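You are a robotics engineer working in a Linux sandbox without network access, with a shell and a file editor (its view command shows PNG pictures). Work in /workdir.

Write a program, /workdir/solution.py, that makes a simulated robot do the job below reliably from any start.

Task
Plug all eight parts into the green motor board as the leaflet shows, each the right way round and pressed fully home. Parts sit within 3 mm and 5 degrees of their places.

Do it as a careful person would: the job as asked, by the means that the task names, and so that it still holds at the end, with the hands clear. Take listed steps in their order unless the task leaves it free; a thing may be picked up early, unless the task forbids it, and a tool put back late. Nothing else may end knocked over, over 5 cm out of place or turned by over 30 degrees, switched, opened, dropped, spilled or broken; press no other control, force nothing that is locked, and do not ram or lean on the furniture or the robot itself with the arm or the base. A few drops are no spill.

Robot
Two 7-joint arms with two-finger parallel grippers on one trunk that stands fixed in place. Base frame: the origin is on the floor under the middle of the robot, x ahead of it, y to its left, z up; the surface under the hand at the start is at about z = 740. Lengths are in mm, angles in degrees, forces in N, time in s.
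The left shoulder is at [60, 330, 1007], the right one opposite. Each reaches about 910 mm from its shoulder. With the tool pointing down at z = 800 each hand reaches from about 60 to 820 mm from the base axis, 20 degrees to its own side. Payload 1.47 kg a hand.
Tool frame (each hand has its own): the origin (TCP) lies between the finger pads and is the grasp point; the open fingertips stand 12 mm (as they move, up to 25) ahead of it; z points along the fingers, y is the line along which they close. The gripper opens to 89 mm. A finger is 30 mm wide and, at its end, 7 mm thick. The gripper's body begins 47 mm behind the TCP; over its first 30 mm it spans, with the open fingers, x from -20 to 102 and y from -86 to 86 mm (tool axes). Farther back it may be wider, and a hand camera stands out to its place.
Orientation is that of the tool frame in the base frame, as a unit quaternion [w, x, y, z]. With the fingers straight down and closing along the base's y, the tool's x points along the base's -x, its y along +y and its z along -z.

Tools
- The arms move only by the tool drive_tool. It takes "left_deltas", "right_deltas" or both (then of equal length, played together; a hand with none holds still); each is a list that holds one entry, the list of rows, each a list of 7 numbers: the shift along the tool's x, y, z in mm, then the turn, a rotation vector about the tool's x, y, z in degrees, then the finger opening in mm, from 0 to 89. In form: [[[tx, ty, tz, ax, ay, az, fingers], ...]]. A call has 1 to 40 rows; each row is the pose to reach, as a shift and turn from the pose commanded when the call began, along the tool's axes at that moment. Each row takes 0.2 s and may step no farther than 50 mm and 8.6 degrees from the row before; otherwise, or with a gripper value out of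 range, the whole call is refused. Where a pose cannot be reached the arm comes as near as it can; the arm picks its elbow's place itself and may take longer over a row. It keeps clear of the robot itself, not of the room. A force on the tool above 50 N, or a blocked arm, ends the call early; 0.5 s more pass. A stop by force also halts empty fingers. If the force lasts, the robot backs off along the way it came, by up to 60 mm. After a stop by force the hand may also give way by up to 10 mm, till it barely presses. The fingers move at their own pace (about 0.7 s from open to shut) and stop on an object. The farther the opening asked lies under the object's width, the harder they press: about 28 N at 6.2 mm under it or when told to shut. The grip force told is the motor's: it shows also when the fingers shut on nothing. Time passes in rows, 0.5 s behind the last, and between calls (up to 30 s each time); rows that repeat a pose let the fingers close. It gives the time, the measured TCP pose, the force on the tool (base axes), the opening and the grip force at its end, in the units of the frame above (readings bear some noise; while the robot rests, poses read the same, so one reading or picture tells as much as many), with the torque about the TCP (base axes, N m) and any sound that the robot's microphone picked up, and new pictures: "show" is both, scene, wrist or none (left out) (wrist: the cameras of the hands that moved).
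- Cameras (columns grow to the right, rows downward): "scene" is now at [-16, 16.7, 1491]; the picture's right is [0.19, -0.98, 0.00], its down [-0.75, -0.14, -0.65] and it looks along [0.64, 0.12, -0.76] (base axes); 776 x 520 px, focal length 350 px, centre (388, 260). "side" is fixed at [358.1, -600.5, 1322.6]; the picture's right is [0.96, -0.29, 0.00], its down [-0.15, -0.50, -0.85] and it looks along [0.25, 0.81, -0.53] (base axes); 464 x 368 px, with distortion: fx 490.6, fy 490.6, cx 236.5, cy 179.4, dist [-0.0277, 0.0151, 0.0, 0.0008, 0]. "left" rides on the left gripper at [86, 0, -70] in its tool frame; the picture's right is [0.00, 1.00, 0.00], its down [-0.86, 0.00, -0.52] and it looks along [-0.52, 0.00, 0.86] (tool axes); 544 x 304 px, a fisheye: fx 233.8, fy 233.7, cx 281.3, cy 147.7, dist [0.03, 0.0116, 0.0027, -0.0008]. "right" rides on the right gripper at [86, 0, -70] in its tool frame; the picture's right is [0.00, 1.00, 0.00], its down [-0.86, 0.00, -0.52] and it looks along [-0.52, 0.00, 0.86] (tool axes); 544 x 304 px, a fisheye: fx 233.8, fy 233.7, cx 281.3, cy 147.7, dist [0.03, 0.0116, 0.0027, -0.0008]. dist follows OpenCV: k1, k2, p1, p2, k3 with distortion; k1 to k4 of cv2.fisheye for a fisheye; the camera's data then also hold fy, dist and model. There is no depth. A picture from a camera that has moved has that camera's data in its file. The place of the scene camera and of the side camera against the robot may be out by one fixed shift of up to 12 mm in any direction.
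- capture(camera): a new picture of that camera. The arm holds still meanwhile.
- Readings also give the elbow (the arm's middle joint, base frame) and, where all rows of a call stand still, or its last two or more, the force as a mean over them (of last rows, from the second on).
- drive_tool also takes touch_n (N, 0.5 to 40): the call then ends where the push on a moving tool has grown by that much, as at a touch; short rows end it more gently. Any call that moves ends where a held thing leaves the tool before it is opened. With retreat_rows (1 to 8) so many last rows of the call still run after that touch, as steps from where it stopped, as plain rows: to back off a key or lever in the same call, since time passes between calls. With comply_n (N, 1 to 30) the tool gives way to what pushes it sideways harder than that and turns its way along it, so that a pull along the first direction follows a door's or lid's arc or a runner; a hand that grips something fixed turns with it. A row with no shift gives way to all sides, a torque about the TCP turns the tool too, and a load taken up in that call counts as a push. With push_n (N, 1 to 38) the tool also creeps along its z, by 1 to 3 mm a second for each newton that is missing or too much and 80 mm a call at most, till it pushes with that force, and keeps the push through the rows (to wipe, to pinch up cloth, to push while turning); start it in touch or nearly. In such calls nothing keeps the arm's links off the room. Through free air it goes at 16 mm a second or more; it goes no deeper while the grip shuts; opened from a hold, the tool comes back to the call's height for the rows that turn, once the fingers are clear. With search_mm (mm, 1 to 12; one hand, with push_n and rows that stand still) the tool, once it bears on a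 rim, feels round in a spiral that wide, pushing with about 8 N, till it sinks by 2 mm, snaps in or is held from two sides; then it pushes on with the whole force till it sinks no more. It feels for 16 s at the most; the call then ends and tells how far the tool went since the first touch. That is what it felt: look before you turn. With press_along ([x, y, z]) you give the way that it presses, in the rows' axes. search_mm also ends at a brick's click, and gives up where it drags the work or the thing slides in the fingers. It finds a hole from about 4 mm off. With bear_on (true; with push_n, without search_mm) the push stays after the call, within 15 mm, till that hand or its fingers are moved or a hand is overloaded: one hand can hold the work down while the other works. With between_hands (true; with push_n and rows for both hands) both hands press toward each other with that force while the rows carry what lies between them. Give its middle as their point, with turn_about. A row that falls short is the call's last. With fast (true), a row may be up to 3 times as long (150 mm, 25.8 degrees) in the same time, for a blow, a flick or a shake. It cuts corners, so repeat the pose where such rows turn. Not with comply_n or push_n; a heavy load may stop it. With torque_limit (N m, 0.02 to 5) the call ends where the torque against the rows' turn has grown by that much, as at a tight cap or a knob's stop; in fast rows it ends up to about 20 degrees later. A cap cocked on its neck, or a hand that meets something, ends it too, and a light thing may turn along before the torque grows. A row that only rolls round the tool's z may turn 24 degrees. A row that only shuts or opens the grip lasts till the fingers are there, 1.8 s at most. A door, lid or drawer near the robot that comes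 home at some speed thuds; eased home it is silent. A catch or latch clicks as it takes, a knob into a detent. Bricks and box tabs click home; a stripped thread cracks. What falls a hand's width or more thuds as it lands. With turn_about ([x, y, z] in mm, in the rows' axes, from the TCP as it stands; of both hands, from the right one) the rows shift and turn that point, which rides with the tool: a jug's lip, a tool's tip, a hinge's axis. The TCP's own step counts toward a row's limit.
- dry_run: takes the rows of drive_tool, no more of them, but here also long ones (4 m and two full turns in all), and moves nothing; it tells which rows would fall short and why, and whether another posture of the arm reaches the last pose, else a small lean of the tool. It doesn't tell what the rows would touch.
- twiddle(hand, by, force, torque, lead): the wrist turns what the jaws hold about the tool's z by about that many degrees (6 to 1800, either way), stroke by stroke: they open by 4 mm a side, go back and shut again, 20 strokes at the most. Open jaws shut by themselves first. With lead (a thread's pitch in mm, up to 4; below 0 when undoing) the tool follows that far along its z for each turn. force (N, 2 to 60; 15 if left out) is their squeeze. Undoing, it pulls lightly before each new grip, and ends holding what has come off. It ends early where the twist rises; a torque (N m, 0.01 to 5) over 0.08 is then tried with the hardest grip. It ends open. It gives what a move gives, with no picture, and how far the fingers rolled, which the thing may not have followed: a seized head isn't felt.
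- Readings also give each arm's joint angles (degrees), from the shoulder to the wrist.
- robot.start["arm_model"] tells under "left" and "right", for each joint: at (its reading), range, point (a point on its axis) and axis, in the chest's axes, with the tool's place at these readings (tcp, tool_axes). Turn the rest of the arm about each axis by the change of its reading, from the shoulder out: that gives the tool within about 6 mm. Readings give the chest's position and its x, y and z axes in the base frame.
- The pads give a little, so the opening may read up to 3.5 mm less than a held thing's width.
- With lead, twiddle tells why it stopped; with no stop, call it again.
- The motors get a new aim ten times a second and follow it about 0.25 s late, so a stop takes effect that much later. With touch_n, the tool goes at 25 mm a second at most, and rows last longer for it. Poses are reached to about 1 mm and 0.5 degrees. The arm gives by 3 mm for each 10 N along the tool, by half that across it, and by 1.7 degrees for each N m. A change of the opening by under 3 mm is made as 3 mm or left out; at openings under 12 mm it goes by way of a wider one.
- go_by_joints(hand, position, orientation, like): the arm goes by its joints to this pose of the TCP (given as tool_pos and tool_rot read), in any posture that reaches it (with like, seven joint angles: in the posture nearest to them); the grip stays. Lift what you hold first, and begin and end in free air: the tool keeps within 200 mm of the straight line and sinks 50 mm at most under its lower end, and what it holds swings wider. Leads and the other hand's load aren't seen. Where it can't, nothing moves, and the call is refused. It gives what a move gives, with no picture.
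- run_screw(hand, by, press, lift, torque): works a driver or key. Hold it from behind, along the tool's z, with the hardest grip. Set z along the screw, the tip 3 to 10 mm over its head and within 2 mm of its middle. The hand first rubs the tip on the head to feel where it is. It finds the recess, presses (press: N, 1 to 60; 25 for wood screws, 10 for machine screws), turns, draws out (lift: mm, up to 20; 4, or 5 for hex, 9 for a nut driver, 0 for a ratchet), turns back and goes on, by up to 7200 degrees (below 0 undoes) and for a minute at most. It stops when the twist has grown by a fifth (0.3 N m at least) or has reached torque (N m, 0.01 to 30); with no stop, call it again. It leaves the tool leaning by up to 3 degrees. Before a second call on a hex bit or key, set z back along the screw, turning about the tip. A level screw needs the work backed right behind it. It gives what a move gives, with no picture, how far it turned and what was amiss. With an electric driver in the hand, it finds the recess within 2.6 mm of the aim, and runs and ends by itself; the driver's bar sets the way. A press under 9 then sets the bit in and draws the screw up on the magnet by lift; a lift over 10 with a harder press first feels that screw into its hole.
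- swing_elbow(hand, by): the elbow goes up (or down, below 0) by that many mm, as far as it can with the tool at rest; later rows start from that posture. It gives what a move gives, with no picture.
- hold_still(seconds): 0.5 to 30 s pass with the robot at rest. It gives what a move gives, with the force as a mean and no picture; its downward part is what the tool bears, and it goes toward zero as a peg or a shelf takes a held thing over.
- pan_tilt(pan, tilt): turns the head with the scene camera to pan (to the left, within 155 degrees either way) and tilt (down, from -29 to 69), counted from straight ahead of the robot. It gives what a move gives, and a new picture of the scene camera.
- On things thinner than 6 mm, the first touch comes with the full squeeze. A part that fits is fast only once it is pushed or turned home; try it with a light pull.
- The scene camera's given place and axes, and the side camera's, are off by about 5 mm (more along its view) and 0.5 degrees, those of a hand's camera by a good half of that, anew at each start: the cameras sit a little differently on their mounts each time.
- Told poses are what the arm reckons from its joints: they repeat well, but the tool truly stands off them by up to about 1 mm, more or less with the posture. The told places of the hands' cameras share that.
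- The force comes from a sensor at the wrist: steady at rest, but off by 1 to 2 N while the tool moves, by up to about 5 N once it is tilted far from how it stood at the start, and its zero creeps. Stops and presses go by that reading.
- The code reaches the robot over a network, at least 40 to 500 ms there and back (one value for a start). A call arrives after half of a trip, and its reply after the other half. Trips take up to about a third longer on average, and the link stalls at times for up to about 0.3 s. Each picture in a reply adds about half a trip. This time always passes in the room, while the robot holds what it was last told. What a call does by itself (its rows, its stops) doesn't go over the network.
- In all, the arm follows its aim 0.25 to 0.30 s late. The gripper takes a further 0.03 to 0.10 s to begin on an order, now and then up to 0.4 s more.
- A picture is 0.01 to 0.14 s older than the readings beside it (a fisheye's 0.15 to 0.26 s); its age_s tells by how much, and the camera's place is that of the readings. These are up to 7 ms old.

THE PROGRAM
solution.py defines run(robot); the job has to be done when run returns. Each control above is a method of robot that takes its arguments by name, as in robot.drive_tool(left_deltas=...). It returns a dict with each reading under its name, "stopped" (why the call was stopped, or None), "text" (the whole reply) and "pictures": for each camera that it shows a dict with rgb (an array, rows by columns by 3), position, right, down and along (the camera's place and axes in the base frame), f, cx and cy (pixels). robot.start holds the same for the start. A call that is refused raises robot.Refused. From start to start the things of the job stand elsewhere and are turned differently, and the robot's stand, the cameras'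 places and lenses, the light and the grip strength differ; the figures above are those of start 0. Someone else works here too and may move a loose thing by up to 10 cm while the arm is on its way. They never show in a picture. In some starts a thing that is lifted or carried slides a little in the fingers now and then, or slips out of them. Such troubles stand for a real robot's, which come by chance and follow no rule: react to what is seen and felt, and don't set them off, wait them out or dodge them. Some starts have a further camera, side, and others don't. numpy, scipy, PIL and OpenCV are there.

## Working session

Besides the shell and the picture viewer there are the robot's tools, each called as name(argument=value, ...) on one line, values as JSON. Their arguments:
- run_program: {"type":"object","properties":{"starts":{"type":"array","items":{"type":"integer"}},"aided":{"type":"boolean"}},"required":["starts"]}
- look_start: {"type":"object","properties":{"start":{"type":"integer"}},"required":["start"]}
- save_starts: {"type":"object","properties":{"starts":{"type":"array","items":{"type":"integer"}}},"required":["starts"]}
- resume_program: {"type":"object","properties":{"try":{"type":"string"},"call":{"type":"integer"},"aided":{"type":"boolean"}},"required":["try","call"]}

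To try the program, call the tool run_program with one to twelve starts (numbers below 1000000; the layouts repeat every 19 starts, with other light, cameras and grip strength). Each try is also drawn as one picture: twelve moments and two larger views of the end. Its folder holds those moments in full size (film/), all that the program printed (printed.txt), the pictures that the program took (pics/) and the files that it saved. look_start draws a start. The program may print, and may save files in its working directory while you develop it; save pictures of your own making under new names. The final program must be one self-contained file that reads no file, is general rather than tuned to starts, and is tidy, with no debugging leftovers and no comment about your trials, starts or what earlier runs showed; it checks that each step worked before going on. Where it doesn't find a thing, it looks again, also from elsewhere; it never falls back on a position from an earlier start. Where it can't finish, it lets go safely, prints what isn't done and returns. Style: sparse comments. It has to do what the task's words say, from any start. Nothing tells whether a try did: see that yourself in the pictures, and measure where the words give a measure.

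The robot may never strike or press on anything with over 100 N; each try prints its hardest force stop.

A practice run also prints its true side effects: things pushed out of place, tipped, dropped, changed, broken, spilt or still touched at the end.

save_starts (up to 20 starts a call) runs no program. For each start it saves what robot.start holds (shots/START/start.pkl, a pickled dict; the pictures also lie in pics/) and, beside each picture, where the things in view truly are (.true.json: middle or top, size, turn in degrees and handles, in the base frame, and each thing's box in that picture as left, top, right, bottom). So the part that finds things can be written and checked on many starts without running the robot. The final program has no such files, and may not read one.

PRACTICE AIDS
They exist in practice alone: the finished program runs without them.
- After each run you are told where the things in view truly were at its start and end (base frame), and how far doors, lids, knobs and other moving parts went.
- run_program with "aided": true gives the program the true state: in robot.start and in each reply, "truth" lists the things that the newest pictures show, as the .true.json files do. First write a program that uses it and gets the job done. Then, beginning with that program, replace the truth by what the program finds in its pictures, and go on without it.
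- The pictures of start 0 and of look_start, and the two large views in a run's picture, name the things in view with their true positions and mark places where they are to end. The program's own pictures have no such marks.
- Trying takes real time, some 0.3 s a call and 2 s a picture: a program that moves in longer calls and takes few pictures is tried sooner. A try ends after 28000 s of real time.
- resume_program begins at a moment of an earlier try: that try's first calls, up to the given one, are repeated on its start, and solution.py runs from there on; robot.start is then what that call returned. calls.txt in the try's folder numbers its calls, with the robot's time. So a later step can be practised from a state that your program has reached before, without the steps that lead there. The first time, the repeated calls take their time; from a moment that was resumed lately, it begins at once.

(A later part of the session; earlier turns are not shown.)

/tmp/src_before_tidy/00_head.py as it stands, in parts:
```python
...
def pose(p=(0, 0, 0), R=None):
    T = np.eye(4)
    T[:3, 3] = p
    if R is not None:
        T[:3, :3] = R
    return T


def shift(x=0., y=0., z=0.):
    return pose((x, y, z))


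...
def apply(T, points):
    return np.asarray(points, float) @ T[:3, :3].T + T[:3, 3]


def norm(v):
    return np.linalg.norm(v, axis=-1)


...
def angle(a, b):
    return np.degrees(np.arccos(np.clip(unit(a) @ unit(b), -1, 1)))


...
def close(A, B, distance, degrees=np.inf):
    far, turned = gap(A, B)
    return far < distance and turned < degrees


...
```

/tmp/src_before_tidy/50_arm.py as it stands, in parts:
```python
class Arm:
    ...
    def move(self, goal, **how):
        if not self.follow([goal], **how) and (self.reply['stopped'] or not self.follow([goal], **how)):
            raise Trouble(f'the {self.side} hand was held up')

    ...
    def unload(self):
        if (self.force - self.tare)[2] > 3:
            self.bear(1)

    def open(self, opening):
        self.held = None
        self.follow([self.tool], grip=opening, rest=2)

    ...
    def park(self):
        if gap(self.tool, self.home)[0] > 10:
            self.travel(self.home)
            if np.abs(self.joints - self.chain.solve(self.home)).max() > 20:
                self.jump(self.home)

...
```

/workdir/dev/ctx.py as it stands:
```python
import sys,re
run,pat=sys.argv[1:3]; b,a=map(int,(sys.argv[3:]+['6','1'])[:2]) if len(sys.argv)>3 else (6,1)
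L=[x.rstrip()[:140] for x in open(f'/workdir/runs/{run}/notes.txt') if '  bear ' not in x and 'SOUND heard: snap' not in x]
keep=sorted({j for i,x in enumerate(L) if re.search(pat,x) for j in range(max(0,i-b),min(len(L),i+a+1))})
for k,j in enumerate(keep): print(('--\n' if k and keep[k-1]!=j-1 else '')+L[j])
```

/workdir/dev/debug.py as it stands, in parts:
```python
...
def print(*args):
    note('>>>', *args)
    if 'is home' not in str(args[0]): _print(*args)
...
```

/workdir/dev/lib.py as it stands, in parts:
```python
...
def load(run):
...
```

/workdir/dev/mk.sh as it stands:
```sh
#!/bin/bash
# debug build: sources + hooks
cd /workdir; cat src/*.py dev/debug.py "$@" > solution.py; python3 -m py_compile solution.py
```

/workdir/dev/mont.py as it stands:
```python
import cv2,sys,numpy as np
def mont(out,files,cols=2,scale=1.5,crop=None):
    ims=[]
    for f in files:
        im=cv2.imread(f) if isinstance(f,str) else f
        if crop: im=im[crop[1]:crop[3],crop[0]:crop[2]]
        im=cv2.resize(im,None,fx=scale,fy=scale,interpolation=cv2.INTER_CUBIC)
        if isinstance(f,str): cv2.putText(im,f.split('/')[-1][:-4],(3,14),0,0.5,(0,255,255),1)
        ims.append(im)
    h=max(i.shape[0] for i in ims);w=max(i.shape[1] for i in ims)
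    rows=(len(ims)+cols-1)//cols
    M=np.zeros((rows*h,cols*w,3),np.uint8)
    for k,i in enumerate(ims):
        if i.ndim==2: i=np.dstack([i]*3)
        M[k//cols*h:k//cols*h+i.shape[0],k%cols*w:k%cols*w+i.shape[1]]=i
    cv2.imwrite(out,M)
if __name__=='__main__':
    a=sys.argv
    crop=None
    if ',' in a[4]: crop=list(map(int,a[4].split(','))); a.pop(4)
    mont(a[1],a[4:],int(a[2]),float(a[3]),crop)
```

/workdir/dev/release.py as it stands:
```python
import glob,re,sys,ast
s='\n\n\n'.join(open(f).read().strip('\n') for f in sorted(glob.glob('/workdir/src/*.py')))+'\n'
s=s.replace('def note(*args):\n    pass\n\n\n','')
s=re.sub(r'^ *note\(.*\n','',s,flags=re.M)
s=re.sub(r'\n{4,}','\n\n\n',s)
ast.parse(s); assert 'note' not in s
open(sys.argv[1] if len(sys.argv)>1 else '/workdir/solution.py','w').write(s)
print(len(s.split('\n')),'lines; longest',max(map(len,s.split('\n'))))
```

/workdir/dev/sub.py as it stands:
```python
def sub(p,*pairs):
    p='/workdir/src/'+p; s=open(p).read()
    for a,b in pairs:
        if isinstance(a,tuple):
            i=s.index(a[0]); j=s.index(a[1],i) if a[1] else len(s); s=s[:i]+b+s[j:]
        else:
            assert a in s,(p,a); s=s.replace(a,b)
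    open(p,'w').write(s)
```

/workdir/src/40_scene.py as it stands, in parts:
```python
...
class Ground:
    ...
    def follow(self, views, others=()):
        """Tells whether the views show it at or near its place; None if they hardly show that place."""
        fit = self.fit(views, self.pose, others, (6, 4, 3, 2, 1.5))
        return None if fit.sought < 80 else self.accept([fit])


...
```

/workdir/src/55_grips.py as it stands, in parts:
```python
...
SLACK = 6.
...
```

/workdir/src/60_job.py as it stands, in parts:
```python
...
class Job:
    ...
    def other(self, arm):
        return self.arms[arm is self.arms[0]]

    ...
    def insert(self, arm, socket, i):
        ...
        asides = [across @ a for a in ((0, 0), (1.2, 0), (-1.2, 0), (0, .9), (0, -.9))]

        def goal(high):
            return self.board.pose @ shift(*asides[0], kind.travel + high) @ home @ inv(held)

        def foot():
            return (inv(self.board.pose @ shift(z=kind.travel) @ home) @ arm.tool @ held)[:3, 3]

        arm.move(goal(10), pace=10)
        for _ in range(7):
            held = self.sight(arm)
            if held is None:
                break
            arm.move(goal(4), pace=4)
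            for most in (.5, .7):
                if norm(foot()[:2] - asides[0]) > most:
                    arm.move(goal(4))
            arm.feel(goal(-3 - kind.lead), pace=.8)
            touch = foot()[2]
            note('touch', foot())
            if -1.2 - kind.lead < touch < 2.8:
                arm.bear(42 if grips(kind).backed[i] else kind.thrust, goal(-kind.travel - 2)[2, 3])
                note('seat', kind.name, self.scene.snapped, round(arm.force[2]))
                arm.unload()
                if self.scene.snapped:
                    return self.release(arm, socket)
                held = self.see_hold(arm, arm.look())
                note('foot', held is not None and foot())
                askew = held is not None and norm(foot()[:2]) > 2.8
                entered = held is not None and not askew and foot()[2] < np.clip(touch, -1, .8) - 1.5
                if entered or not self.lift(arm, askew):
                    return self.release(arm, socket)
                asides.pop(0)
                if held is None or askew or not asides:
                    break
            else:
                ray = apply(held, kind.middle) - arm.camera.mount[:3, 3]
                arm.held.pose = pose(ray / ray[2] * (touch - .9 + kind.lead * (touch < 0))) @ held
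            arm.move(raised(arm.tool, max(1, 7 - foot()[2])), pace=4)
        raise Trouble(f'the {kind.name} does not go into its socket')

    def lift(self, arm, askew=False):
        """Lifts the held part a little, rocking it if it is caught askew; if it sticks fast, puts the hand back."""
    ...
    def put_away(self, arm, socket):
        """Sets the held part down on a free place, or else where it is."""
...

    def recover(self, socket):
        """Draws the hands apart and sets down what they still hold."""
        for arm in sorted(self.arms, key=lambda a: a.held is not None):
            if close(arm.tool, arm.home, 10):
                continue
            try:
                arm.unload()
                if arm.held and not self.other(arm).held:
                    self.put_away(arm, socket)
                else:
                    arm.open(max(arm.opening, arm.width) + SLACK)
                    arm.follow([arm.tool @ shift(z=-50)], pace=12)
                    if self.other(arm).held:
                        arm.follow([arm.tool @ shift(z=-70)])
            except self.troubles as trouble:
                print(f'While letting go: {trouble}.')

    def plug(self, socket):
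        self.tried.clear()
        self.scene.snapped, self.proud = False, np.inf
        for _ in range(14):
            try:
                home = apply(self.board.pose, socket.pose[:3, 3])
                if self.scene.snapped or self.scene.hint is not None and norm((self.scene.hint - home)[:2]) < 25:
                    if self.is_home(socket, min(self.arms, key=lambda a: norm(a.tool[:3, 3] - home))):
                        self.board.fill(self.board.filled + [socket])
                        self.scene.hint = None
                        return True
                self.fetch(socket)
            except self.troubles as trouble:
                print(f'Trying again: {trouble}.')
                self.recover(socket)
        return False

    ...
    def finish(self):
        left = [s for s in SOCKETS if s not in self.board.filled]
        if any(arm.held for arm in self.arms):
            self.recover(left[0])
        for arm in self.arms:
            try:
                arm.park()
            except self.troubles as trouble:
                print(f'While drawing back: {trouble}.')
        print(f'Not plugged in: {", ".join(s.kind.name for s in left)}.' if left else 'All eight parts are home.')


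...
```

```bash
cd /workdir; cat > /tmp/e.py <<'E'
import sys; sys.path.insert(0,'dev')
from sub import sub
sub('60_job.py',
("""        arm.move(goal(10), pace=10)
        for _ in range(7):
""","""        arm.move(goal(10), pace=10)
        gauged = False
        for _ in range(6):
"""),
("""                askew = held is not None and norm(foot()[:2]) > 2.8
                entered = held is not None and not askew and foot()[2] < np.clip(touch, -1, .8) - 1.5
                if entered or not self.lift(arm, askew):
""","""                sunk = held is not None and foot()[2] < np.clip(touch, -1, .8) - 1.5
                askew = held is not None and norm(foot()[:2]) > (2 if sunk else 2.8)
                if sunk and not askew or not self.lift(arm, askew):
"""),
("""            else:
                ray = apply(held, kind.middle) - arm.camera.mount[:3, 3]
                arm.held.pose = pose(ray / ray[2] * (touch - .9 + kind.lead * (touch < 0))) @ held
""","""            elif gauged:
                break
            else:
                # The touch tells what the picture can't: where the part lies along the camera's ray.
                ray, gauged = apply(held, kind.middle) - arm.camera.mount[:3, 3], True
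                arm.held.pose = pose(ray / ray[2] * .6 * (touch - .6 + kind.lead * (touch < 0))) @ held
"""),
(("    def recover(self, socket):","    def plug(self"),
'''    def let_go(self, arm, socket):
        arm.unload()
        if arm.held and not self.other(arm).held:
            return self.put_away(arm, socket)
        arm.open(max(arm.opening, arm.width) + SLACK)
        arm.follow([arm.tool @ shift(z=-50)], pace=12)
        if self.other(arm).held:
            arm.follow([arm.tool @ shift(z=-70)])

    def safely(self, action, *args):
        try:
            action(*args)
        except self.troubles as trouble:
            print(f'While clearing the hands: {trouble}.')

    def recover(self, socket):
        """Draws the hands apart, sets down what they still hold, and brings them upright."""
        for arm in sorted(self.arms, key=lambda a: a.held is not None):
            if not close(arm.tool, arm.home, 10):
                self.safely(self.let_go, arm, socket)
        for arm in self.arms:
            if angle(arm.tool[:3, 2], -Z) > 40 and not arm.held:
                self.safely(arm.park)

'''),
("""            try:
                arm.park()
            except self.troubles as trouble:
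                print(f'While drawing back: {trouble}.')
""","""            self.safely(arm.park)
"""))
E
python3 /tmp/e.py; sed -n '/def insert/,/def lift/p' src/60_job.py; export OMP_NUM_THREADS=1 OPENBLAS_NUM_THREADS=1; (python3 dev/reg.py 033_start72 033_start65 > /tmp/r1.txt &  python3 dev/reg.py 033_start87 028_start57 > /tmp/r2.txt; wait); cat /tmp/r1.txt /tmp/r2.txt
```

```text
    def insert(self, arm, socket, i):
        kind, home = socket.kind, self.approach(arm, socket, i)
        held, across = arm.held.pose, turn(Z, heading((inv(self.board.pose) @ arm.tool)[:, 0]))[:2, :2]
        asides = [across @ a for a in ((0, 0), (1.2, 0), (-1.2, 0), (0, .9), (0, -.9))]

        def goal(high):
            return self.board.pose @ shift(*asides[0], kind.travel + high) @ home @ inv(held)

        def foot():
            return (inv(self.board.pose @ shift(z=kind.travel) @ home) @ arm.tool @ held)[:3, 3]

        arm.move(goal(10), pace=10)
        gauged = False
        for _ in range(6):
            held = self.sight(arm)
            if held is None:
                break
            arm.move(goal(4), pace=4)
            for most in (.5, .7):
                if norm(foot()[:2] - asides[0]) > most:
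                    arm.move(goal(4))
            arm.feel(goal(-3 - kind.lead), pace=.8)
            touch = foot()[2]
            note('touch', foot())
            if -1.2 - kind.lead < touch < 2.8:
                arm.bear(42 if grips(kind).backed[i] else kind.thrust, goal(-kind.travel - 2)[2, 3])
                note('seat', kind.name, self.scene.snapped, round(arm.force[2]))
                arm.unload()
                if self.scene.snapped:
                    return self.release(arm, socket)
                held = self.see_hold(arm, arm.look())
                note('foot', held is not None and foot())
                sunk = held is not None and foot()[2] < np.clip(touch, -1, .8) - 1.5
                askew = held is not None and norm(foot()[:2]) > (2 if sunk else 2.8)
                if sunk and not askew or not self.lift(arm, askew):
                    return self.release(arm, socket)
                asides.pop(0)
                if held is None or askew or not asides:
                    break
            elif gauged:
                break
            else:
                # The touch tells what the picture can't: where the part lies along the camera's ray.
                ray, gauged = apply(held, kind.middle) - arm.camera.mount[:3, 3], True
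                arm.held.pose = pose(ray / ray[2] * .6 * (touch - .6 + kind.lead * (touch < 0))) @ held
            arm.move(raised(arm.tool, max(1, 7 - foot()[2])), pace=4)
        raise Trouble(f'the {kind.name} does not go into its socket')

    def lift(self, arm, askew=False):
bad 0 of 34 {'processor module': [0.86, 0.89, 0.99], 'motor driver': [0.58, 0.58, 0.62], 'fuse': [1.02, 1.03, 1.06], 'relay': [1.15, 1.15, 1.17], 'terminal plug': [0.82, 0.82, 0.88], 'speed knob': [0.53, 0.58, 0.66]}
bad 0 of 51 {'processor module': [0.93, 0.94, 0.97], 'speed knob': [0.44, 0.45, 0.69], 'motor driver': [0.38, 0.4, 0.66], 'terminal plug': [0.71, 0.75, 0.88], 'fuse': [0.53, 0.64, 0.74], 'relay': [0.68, 0.85, 1.19]}
```

```bash
cd /workdir; grep -n "gauged\|def safely\|def bench\|bodies = " src/*.py; python3 dev/release.py /tmp/rel.py; dev/mk.sh; ls runs | tail -3
```

```text
src/20_view.py:53:        bodies = cv2.morphologyEx(np.uint8(masks['orange'] | masks['green']), cv2.MORPH_OPEN, np.ones((7, 7)))
src/40_scene.py:190:    def bench(self):
src/60_job.py:329:        gauged = False
src/60_job.py:356:            elif gauged:
src/60_job.py:360:                ray, gauged = apply(held, kind.middle) - arm.camera.mount[:3, 3], True
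src/60_job.py:473:    def safely(self, action, *args):
1776 lines; longest 120
033_start77
033_start86
033_start87
```

run_program(starts=[71,72,78,79,80,81,82,83,84,85,88,94], aided=true)

```text
start 71: the program ran to its end; ended at 1074 s after 553 calls; force stops 0; side effects: none; picture: runs/034_start71/film.png
truly, at the start (base frame, mm): motor board middle [613.0, 69.0, 759.0], turned 115.0 degrees; processor module middle [541.0, -142.0, 762.0], turned -89.0 degrees; motor driver middle [647.0, -129.0, 763.0], turned -89.0 degrees; motor driver middle [648.0, -184.0, 763.0], turned -89.0 degrees; motor driver middle [648.0, -239.0, 763.0], turned -89.0 degrees; relay middle [594.0, -129.0, 767.0], turned -89.0 degrees; fuse middle [586.0, -166.0, 754.0], turned 164.0 degrees; terminal plug middle [595.0, -239.0, 762.0], turned -89.0 degrees; speed knob middle [542.0, -227.0, 760.0], turned -89.0 degrees; module board middle [590.0, -184.0, 749.0], turned -89.0 degrees
truly, at the end (base frame, mm): motor board middle [613.0, 70.0, 759.0], turned 115.0 degrees; processor module middle [654.0, 38.0, 771.0], turned 115.0 degrees; motor driver middle [579.0, 82.0, 771.0], turned 115.0 degrees; motor driver middle [615.0, 6.0, 771.0], turned 115.0 degrees; motor driver middle [597.0, 44.0, 771.0], turned 115.0 degrees; relay middle [616.0, 118.0, 775.0], turned -65.0 degrees; fuse middle [603.0, 146.0, 770.0], turned 115.0 degrees; terminal plug middle [562.0, 118.0, 771.0], turned -64.0 degrees; speed knob middle [632.0, 85.0, 775.0], turned -8.0 degrees; module board middle [590.0, -184.0, 749.0], turned -89.0 degrees
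seat processor module False 25
seat motor driver False 25
seat relay False 25
seat speed knob False 17
All eight parts are home.
filled 8 calls 553 pics 97 cpu 147

start 72: the program ran to its end; ended at 1066 s after 554 calls; force stops 0; side effects: none; picture: runs/034_start72/film.png
truly, at the start (base frame, mm): motor board middle [554.0, 210.0, 759.0], turned 101.0 degrees; processor module middle [537.0, -40.0, 762.0], turned -87.0 degrees; motor driver middle [643.0, -22.0, 763.0], turned -87.0 degrees; motor driver middle [645.0, -77.0, 763.0], turned -87.0 degrees; motor driver middle [648.0, -132.0, 763.0], turned -87.0 degrees; relay middle [604.0, -20.0, 761.0], turned 86.0 degrees; fuse middle [593.0, -79.0, 762.0], turned -87.0 degrees; terminal plug middle [572.0, -115.0, 759.0], turned -173.0 degrees; speed knob middle [542.0, -124.0, 760.0], turned -87.0 degrees; module board middle [588.0, -80.0, 749.0], turned -87.0 degrees; controller leaflet middle [850.0, 228.0, 873.0], turned -81.0 degrees
truly, at the end (base frame, mm): motor board middle [554.0, 210.0, 759.0], turned 101.0 degrees; processor module middle [587.0, 169.0, 770.0], turned 101.0 degrees; motor driver middle [533.0, 189.0, 771.0], turned 101.0 degrees; motor driver middle [541.0, 148.0, 771.0], turned 101.0 degrees; motor driver middle [525.0, 231.0, 771.0], turned 101.0 degrees; relay middle [569.0, 256.0, 775.0], turned 102.0 degrees; fuse middle [563.0, 286.0, 770.0], turned -79.0 degrees; terminal plug middle [517.0, 270.0, 771.0], turned 101.0 degrees; speed knob middle [577.0, 221.0, 775.0], turned -95.0 degrees
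seat processor module False 26
All eight parts are home.
filled 8 calls 554 pics 99 cpu 143

start 78: the program ran to its end; ended at 1339 s after 422 calls; force stops 0; side effects: none; picture: runs/034_start78/film.png
truly, at the start (base frame, mm): motor board middle [587.0, 228.0, 759.0], turned -132.0 degrees; processor module middle [549.0, 17.0, 762.0], turned -93.0 degrees; motor driver middle [656.0, 24.0, 763.0], turned -93.0 degrees; motor driver middle [639.0, -44.0, 763.0], turned -7.0 degrees; motor driver middle [650.0, -86.0, 763.0], turned -93.0 degrees; relay middle [603.0, 27.0, 767.0], turned -93.0 degrees; fuse middle [586.0, -51.0, 754.0], turned -91.0 degrees; terminal plug middle [597.0, -83.0, 762.0], turned -93.0 degrees; speed knob middle [545.0, -67.0, 760.0], turned -93.0 degrees; module board middle [595.0, -28.0, 749.0], turned -93.0 degrees; controller leaflet middle [826.0, 255.0, 873.0], turned -94.0 degrees
truly, at the end (base frame, mm): motor board middle [587.0, 228.0, 759.0], turned -132.0 degrees; processor module middle [600.0, 279.0, 770.0], turned -132.0 degrees; motor driver middle [616.0, 223.0, 771.0], turned -132.0 degrees; motor driver middle [644.0, 255.0, 771.0], turned -132.0 degrees; motor driver middle [708.0, 196.0, 749.0], turned -52.0 degrees; relay middle [526.0, 2.0, 761.0], turned -111.0 degrees; fuse middle [586.0, -51.0, 754.0], turned -91.0 degrees; terminal plug middle [597.0, -83.0, 762.0], turned -93.0 degrees; speed knob middle [545.0, -67.0, 760.0], turned -93.0 degrees
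seat processor module False 25
Trying again: the motor driver slipped out.
Trying again: there is no grip for the motor driver.
Trying again: there is no grip for the motor driver.
Trying again: there is no grip for the motor driver.
Trying again: there is no grip for the motor driver.
Trying again: there is no grip for the motor driver.
Trying again: there is no grip for the motor driver.
Trying again: there is no grip for the motor driver.
Trying again: there is no grip for the motor driver.
Trying again: there is no grip for the motor driver.
Trying again: there is no grip for the motor driver.
Trying again: there is no grip for the motor driver.
Trying again: there is no grip for the motor driver.
Trying again: there is no grip for the motor driver.
Stopped: the motor driver could not be plugged in.
Not plugged in: motor driver, relay, fuse, terminal plug, speed knob.
filled 3 calls 422 pics 105 cpu 514

start 79: the program ran to its end; ended at 1258 s after 580 calls; force stops 1, the hardest at 50 N; side effects: none; picture: runs/034_start79/film.png
truly, at the start (base frame, mm): motor board middle [637.0, 213.0, 759.0], turned -36.0 degrees; processor module middle [597.0, -37.0, 762.0], turned -90.0 degrees; motor driver middle [703.0, -25.0, 763.0], turned -90.0 degrees; motor driver middle [703.0, -80.0, 763.0], turned -90.0 degrees; motor driver middle [703.0, -135.0, 763.0], turned -90.0 degrees; relay middle [650.0, -25.0, 767.0], turned -90.0 degrees; fuse middle [650.0, -80.0, 762.0], turned -90.0 degrees; terminal plug middle [650.0, -135.0, 762.0], turned -90.0 degrees; speed knob middle [597.0, -122.0, 760.0], turned -90.0 degrees; module board middle [645.0, -80.0, 749.0], turned -90.0 degrees
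truly, at the end (base frame, mm): motor board middle [637.0, 213.0, 759.0], turned -36.0 degrees; processor module middle [586.0, 221.0, 770.0], turned -36.0 degrees; motor driver middle [673.0, 218.0, 771.0], turned -36.0 degrees; motor driver middle [639.0, 243.0, 771.0], turned -36.0 degrees; motor driver middle [606.0, 268.0, 771.0], turned -36.0 degrees; relay middle [657.0, 169.0, 775.0], turned -37.0 degrees; fuse middle [682.0, 150.0, 770.0], turned -36.0 degrees; terminal plug middle [705.0, 194.0, 771.0], turned -37.0 degrees; speed knob middle [628.0, 190.0, 775.0], turned -60.0 degrees
seat processor module False 25
seat processor module False 24
seat relay False 26
seat terminal plug False 25
All eight parts are home.
filled 8 calls 580 pics 102 cpu 162

start 80: the program ran to its end; ended at 1129 s after 579 calls; force stops 0; side effects: none; picture: runs/034_start80/film.png
truly, at the start (base frame, mm): motor board middle [635.0, 103.0, 759.0], turned -131.0 degrees; processor module middle [547.0, -87.0, 762.0], turned -90.0 degrees; motor driver middle [643.0, -73.0, 763.0], turned -177.0 degrees; motor driver middle [653.0, -130.0, 763.0], turned -90.0 degrees; motor driver middle [639.0, -189.0, 763.0], turned 167.0 degrees; relay middle [600.0, -75.0, 767.0], turned -90.0 degrees; fuse middle [621.0, -136.0, 754.0], turned -93.0 degrees; terminal plug middle [600.0, -185.0, 762.0], turned -90.0 degrees; speed knob middle [547.0, -172.0, 760.0], turned -90.0 degrees; module board middle [595.0, -130.0, 749.0], turned -90.0 degrees
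truly, at the end (base frame, mm): motor board middle [635.0, 103.0, 759.0], turned -131.0 degrees; processor module middle [648.0, 153.0, 770.0], turned -131.0 degrees; motor driver middle [692.0, 130.0, 771.0], turned -131.0 degrees; motor driver middle [664.0, 98.0, 771.0], turned -131.0 degrees; motor driver middle [637.0, 67.0, 771.0], turned -131.0 degrees; relay middle [589.0, 87.0, 775.0], turned -131.0 degrees; fuse middle [569.0, 64.0, 770.0], turned -131.0 degrees; terminal plug middle [610.0, 37.0, 771.0], turned -132.0 degrees; speed knob middle [613.0, 114.0, 775.0], turned -33.0 degrees
All eight parts are home.
filled 8 calls 579 pics 96 cpu 164

start 81: the program ran to its end; ended at 1508 s after 676 calls; force stops 0; side effects: none; picture: runs/034_start81/film.png
truly, at the start (base frame, mm): motor board middle [677.0, 104.0, 759.0], turned -145.0 degrees; processor module middle [609.0, -77.0, 762.0], turned -73.0 degrees; motor driver middle [703.0, -75.0, 763.0], turned -90.0 degrees; motor driver middle [703.0, -130.0, 763.0], turned -90.0 degrees; motor driver middle [703.0, -185.0, 763.0], turned -90.0 degrees; relay middle [650.0, -75.0, 767.0], turned -90.0 degrees; fuse middle [632.0, -150.0, 754.0], turned -119.0 degrees; terminal plug middle [650.0, -185.0, 762.0], turned -90.0 degrees; speed knob middle [605.0, -182.0, 760.0], turned 88.0 degrees; module board middle [645.0, -130.0, 749.0], turned -90.0 degrees
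truly, at the end (base frame, mm): motor board middle [677.0, 104.0, 759.0], turned -145.0 degrees; processor module middle [701.0, 150.0, 770.0], turned -145.0 degrees; motor driver middle [738.0, 117.0, 771.0], turned -145.0 degrees; motor driver middle [704.0, 93.0, 771.0], turned -145.0 degrees; motor driver middle [669.0, 69.0, 771.0], turned -145.0 degrees; relay middle [628.0, 100.0, 775.0], turned -145.0 degrees; fuse middle [603.0, 82.0, 770.0], turned 35.0 degrees; terminal plug middle [637.0, 46.0, 771.0], turned -145.0 degrees; speed knob middle [658.0, 120.0, 775.0], turned 114.0 degrees
All eight parts are home.
filled 8 calls 676 pics 120 cpu 217

start 82: the program ran to its end; ended at 1134 s after 546 calls; force stops 2, the hardest at 50 N; side effects: none; picture: runs/034_start82/film.png
truly, at the start (base frame, mm): motor board middle [561.0, 269.0, 759.0], turned 75.0 degrees; processor module middle [535.0, 5.0, 762.0], turned -87.0 degrees; motor driver middle [641.0, 23.0, 763.0], turned -87.0 degrees; motor driver middle [643.0, -32.0, 763.0], turned -87.0 degrees; motor driver middle [646.0, -87.0, 763.0], turned -87.0 degrees; relay middle [603.0, -33.0, 767.0], turned -100.0 degrees; fuse middle [569.0, 9.0, 754.0], turned 3.0 degrees; terminal plug middle [593.0, -89.0, 762.0], turned -87.0 degrees; speed knob middle [560.0, -61.0, 760.0], turned -175.0 degrees; module board middle [585.0, -35.0, 749.0], turned -87.0 degrees
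truly, at the end (base frame, mm): motor board middle [560.0, 269.0, 759.0], turned 75.0 degrees; processor module middle [572.0, 218.0, 770.0], turned 75.0 degrees; motor driver middle [543.0, 301.0, 771.0], turned 75.0 degrees; motor driver middle [521.0, 219.0, 771.0], turned 75.0 degrees; motor driver middle [532.0, 260.0, 771.0], turned 75.0 degrees; relay middle [594.0, 304.0, 775.0], turned -105.0 degrees; fuse middle [602.0, 334.0, 770.0], turned -105.0 degrees; terminal plug middle [553.0, 339.0, 771.0], turned -105.0 degrees; speed knob middle [585.0, 269.0, 775.0], turned -88.0 degrees
seat processor module False 26
Trying again: the motor driver slipped out.
seat relay False 25
All eight parts are home.
filled 8 calls 546 pics 111 cpu 173

start 83: the program ran to its end; ended at 1197 s after 546 calls; force stops 0; side effects: none; picture: runs/034_start83/film.png
truly, at the start (base frame, mm): motor board middle [537.0, 288.0, 759.0], turned -141.0 degrees; processor module middle [547.0, 63.0, 762.0], turned -90.0 degrees; motor driver middle [653.0, 75.0, 763.0], turned -90.0 degrees; motor driver middle [653.0, 20.0, 763.0], turned -90.0 degrees; motor driver middle [653.0, -35.0, 763.0], turned -90.0 degrees; relay middle [601.0, 63.0, 761.0], turned -135.0 degrees; fuse middle [638.0, 39.0, 754.0], turned -92.0 degrees; terminal plug middle [600.0, -35.0, 762.0], turned -90.0 degrees; speed knob middle [555.0, -38.0, 760.0], turned 51.0 degrees; module board middle [595.0, 20.0, 749.0], turned -90.0 degrees
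truly, at the end (base frame, mm): motor board middle [537.0, 288.0, 759.0], turned -141.0 degrees; processor module middle [558.0, 336.0, 770.0], turned -141.0 degrees; motor driver middle [598.0, 306.0, 771.0], turned -141.0 degrees; motor driver middle [565.0, 279.0, 771.0], turned -141.0 degrees; motor driver middle [533.0, 252.0, 771.0], turned -141.0 degrees; relay middle [490.0, 280.0, 775.0], turned 40.0 degrees; fuse middle [466.0, 260.0, 770.0], turned 39.0 degrees; terminal plug middle [502.0, 227.0, 771.0], turned 39.0 degrees; speed knob middle [517.0, 303.0, 775.0], turned 105.0 degrees
seat processor module False 26
seat terminal plug False 25
seat speed knob False 17
All eight parts are home.
filled 8 calls 546 pics 101 cpu 138

start 84: the program ran to its end; ended at 1087 s after 552 calls; force stops 0; side effects: none; picture: runs/034_start84/film.png
truly, at the start (base frame, mm): motor board middle [598.0, 236.0, 759.0], turned -33.0 degrees; processor module middle [547.0, 13.0, 762.0], turned -90.0 degrees; motor driver middle [653.0, 25.0, 763.0], turned -90.0 degrees; motor driver middle [653.0, -30.0, 763.0], turned -90.0 degrees; motor driver middle [653.0, -85.0, 763.0], turned -90.0 degrees; relay middle [600.0, 25.0, 767.0], turned -90.0 degrees; fuse middle [600.0, -30.0, 762.0], turned -90.0 degrees; terminal plug middle [601.0, -63.0, 759.0], turned -61.0 degrees; speed knob middle [551.0, -54.0, 760.0], turned -175.0 degrees; module board middle [595.0, -30.0, 749.0], turned -90.0 degrees
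truly, at the end (base frame, mm): motor board middle [598.0, 236.0, 759.0], turned -33.0 degrees; processor module middle [546.0, 241.0, 770.0], turned -33.0 degrees; motor driver middle [598.0, 265.0, 771.0], turned -33.0 degrees; motor driver middle [563.0, 288.0, 771.0], turned -33.0 degrees; motor driver middle [633.0, 242.0, 771.0], turned -33.0 degrees; relay middle [620.0, 193.0, 775.0], turned -33.0 degrees; fuse middle [646.0, 176.0, 770.0], turned -33.0 degrees; terminal plug middle [666.0, 220.0, 771.0], turned 147.0 degrees; speed knob middle [590.0, 212.0, 775.0], turned -146.0 degrees
seat relay False 27
seat speed knob False 16
All eight parts are home.
filled 8 calls 552 pics 99 cpu 158

start 85: the program ran to its end; ended at 1171 s after 577 calls; force stops 0; side effects: none; picture: runs/034_start85/film.png
truly, at the start (base frame, mm): motor board middle [536.0, 130.0, 759.0], turned 22.0 degrees; processor module middle [547.0, -37.0, 762.0], turned -90.0 degrees; motor driver middle [653.0, -25.0, 763.0], turned -90.0 degrees; motor driver middle [653.0, -80.0, 763.0], turned -90.0 degrees; motor driver middle [552.0, -88.0, 763.0], turned -86.0 degrees; relay middle [600.0, -25.0, 767.0], turned -90.0 degrees; fuse middle [600.0, -80.0, 762.0], turned -90.0 degrees; terminal plug middle [600.0, -135.0, 762.0], turned -90.0 degrees; speed knob middle [547.0, -122.0, 760.0], turned -90.0 degrees; module board middle [595.0, -80.0, 749.0], turned -90.0 degrees
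truly, at the end (base frame, mm): motor board middle [536.0, 130.0, 759.0], turned 22.0 degrees; processor module middle [502.0, 90.0, 770.0], turned 22.0 degrees; motor driver middle [551.0, 163.0, 771.0], turned 22.0 degrees; motor driver middle [512.0, 147.0, 771.0], turned 22.0 degrees; motor driver middle [473.0, 131.0, 771.0], turned 22.0 degrees; relay middle [584.0, 123.0, 775.0], turned 22.0 degrees; fuse middle [613.0, 135.0, 770.0], turned 22.0 degrees; terminal plug middle [588.0, 178.0, 771.0], turned -158.0 degrees; speed knob middle [551.0, 110.0, 775.0], turned -76.0 degrees
Trying again: the processor module slipped out.
seat terminal plug False 24
All eight parts are home.
filled 8 calls 577 pics 98 cpu 157

start 88: the program ran to its end; ended at 1212 s after 597 calls; force stops 0; side effects: none; picture: runs/034_start88/film.png
truly, at the start (base frame, mm): motor board middle [636.0, 172.0, 759.0], turned 100.0 degrees; processor module middle [544.0, -42.0, 762.0], turned -87.0 degrees; motor driver middle [650.0, -37.0, 763.0], turned -176.0 degrees; motor driver middle [652.0, -78.0, 763.0], turned -87.0 degrees; motor driver middle [655.0, -133.0, 763.0], turned -87.0 degrees; relay middle [596.0, -26.0, 767.0], turned -87.0 degrees; fuse middle [604.0, -108.0, 754.0], turned -49.0 degrees; terminal plug middle [602.0, -136.0, 762.0], turned -87.0 degrees; speed knob middle [554.0, -111.0, 760.0], turned 174.0 degrees; module board middle [594.0, -82.0, 749.0], turned -87.0 degrees; controller leaflet middle [847.0, 176.0, 873.0], turned -85.0 degrees
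truly, at the end (base frame, mm): motor board middle [636.0, 172.0, 759.0], turned 100.0 degrees; processor module middle [668.0, 130.0, 770.0], turned 100.0 degrees; motor driver middle [607.0, 193.0, 771.0], turned 100.0 degrees; motor driver middle [614.0, 152.0, 771.0], turned 100.0 degrees; motor driver middle [621.0, 110.0, 771.0], turned 100.0 degrees; relay middle [653.0, 217.0, 775.0], turned -81.0 degrees; fuse middle [647.0, 248.0, 770.0], turned 100.0 degrees; terminal plug middle [601.0, 233.0, 771.0], turned -80.0 degrees; speed knob middle [659.0, 182.0, 775.0], turned 148.0 degrees
seat processor module False 25
seat speed knob False 16
All eight parts are home.
filled 8 calls 597 pics 105 cpu 160

start 94: the program ran to its end; ended at 1249 s after 655 calls; force stops 0; side effects: none; picture: runs/034_start94/film.png
truly, at the start (base frame, mm): motor board middle [696.0, 197.0, 759.0], turned -55.0 degrees; processor module middle [643.0, -63.0, 762.0], turned 145.0 degrees; motor driver middle [756.0, -28.0, 763.0], turned -94.0 degrees; motor driver middle [752.0, -83.0, 763.0], turned -94.0 degrees; motor driver middle [748.0, -138.0, 763.0], turned -94.0 degrees; relay middle [703.0, -24.0, 767.0], turned -94.0 degrees; fuse middle [699.0, -79.0, 762.0], turned -94.0 degrees; terminal plug middle [695.0, -134.0, 762.0], turned -94.0 degrees; speed knob middle [643.0, -117.0, 760.0], turned -94.0 degrees; module board middle [694.0, -79.0, 749.0], turned -94.0 degrees
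truly, at the end (base frame, mm): motor board middle [695.0, 197.0, 759.0], turned -55.0 degrees; processor module middle [648.0, 221.0, 770.0], turned -55.0 degrees; motor driver middle [730.0, 190.0, 771.0], turned -55.0 degrees; motor driver middle [706.0, 224.0, 771.0], turned -55.0 degrees; motor driver middle [682.0, 259.0, 771.0], turned -55.0 degrees; relay middle [699.0, 149.0, 775.0], turned -55.0 degrees; fuse middle [717.0, 123.0, 770.0], turned -55.0 degrees; terminal plug middle [753.0, 157.0, 771.0], turned -55.0 degrees; speed knob middle [678.0, 178.0, 775.0], turned -92.0 degrees
Trying again: the motor driver slipped out.
seat motor driver False 25
seat relay False 25
All eight parts are home.
filled 8 calls 655 pics 121 cpu 193
```

```bash
cd /workdir; export OMP_NUM_THREADS=1 OPENBLAS_NUM_THREADS=1; python3 dev/ctx.py 034_start78 'slipped out' 8 14; cat > /tmp/t.py <<'E'
import sys,re; sys.path.insert(0,'/workdir/dev')
from lib import *
l=load('034_start78'); n=[int(x.split()[1]) for x in open('runs/034_start78/notes.txt') if 'no grip' in x][0]; print(n,l.leaflet)
print([t for t in l[n].truth if t['name']=='motor driver'])
cv2.imwrite('/tmp/a.png',np.vstack([np.hstack([l[k].rgb[...,::-1] for k in ks]) for ks in ((n-2,n-1),(n,n+1))]))
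E
python3 /tmp/t.py
```

```text
230  45 examine left motor driver ([648.6 -85.7 764.2] 0.13 0.67)
230  45 plans ((1.39 left insert) (0.85 left set_down))
232  46 pick [-0.2  0.   0.4 -0.  -0.3 -0.7] 0.78 0.55
236  46 grasp 12.90 12.90 None [-0.2  0.8  0.3  0.3  0.3  0. ]
237  47     true-in-hand [ 0.6 -0.1 -1.6] tilt 0 1
237  47 hold [-0. -0.] 0.55 75 free [-0.1 -0.1  0.   0.9 -1.7 -0.1] 0.57 12.90
238  47 lift [ 0.1  0.1 -0.5]
240  47 STOP stopped in row 8 (left hand): the held thing left the tool; the commanded pose is now the measured one
240  47 >>> Trying again: the motor driver slipped out.
248  50 examine left motor driver None
256  54 examine left motor driver ([710.3 194.6 747.8] 105.54 0.55)
256  54 plans ((-inf left insert) (-inf left set_down) (-inf right insert) (-inf right set_down))
256  54 >>> Trying again: there is no grip for the motor driver.
259  54 jump left [370. 470. 940.] [-147.   39.  130.  143.  -32.   68.    3.]
271  59 examine left motor driver ([710.4 194.4 748.3] 105.68 0.61)
271  59 plans ((-inf left insert) (-inf left set_down) (-inf right insert) (-inf right set_down))
271  59 >>> Trying again: there is no grip for the motor driver.
274  59 jump left [370. 470. 940.] [-145.   40.  128.  142.  -33.   68.    4.]
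284  63 examine left motor driver ([710.4 194.6 748.2] 105.69 0.62)
284  63 plans ((-inf left insert) (-inf left set_down) (-inf right insert) (-inf right set_down))
284  63 >>> Trying again: there is no grip for the motor driver.
287  63 jump left [370. 470. 940.] [-56. -27.  29. 144.  14.  61. -36.]
297  67 examine left motor driver ([710.2 194.6 748. ] 105.61 0.57)
54 733.1071841595563
[{'name': 'motor driver', 'centre': [616.0, 223.0, 771.0], 'size': [20.0, 30.0, 23.0], 'yaw': -132.0, 'tilt': 0, 'foot_top_z': [760.0, 783.0]}, {'name': 'motor driver', 'centre': [644.0, 255.0, 771.0], 'size': [20.0, 30.0, 23.0], 'yaw': -132.0, 'tilt': 0, 'foot_top_z': [760.0, 783.0]}, {'name': 'motor driver', 'centre': [708.0, 196.0, 749.0], 'size': [20.0, 30.0, 23.0], 'yaw': -52.0, 'tilt': 105, 'foot_top_z': [737.0, 762.0]}]
```

View /tmp/a.png

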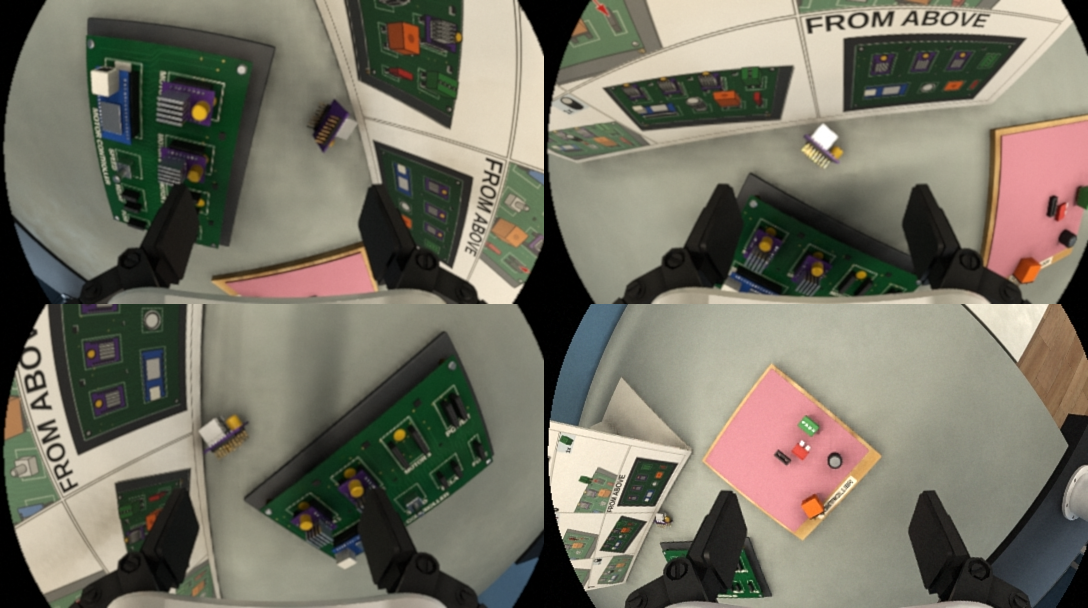

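```bash
cd /workdir; ls; ls dev dev/src; wc -l dev/src/*
```

```text
__pycache__
dev
pics
runs
shots
solution.py
src
start0
v
dev:
b17.pkl
base.py
bb2.py
bundle_board.py
cal.py
cals.pkl
cam.py
ctx.py
debug.py
e1.py
e10.py
e11.py
e2.py
e3.py
e4.py
e5.py
e6.py
e7.py
e8.py
e9.py
final.py
fit_board.py
fit_parts.py
flip.py
flip2.py
fp.npy
kin.py
lib.py
mk.sh
mont.py
posture.py
reg.py
regm.py
release.py
scene0.pkl
scene13.pkl
scene14.pkl
scene15.pkl
scene16.pkl
scene6.pkl
scene7.pkl
scene8.pkl
shapefit.py
show.py
slips.py
sub.py
t.py
t2.py
t3.py
t4.py
t5.py
trace.py
x_base.py
x_press.py
x_slip.py
x_wig.pyls: cannot access 'dev/src': No such file or directory
wc: 'dev/src/*': No such file or directory
```

```bash
cd /workdir; cat dev/src/60_job.py
```

```text
cat: dev/src/60_job.py: No such file or directory
```

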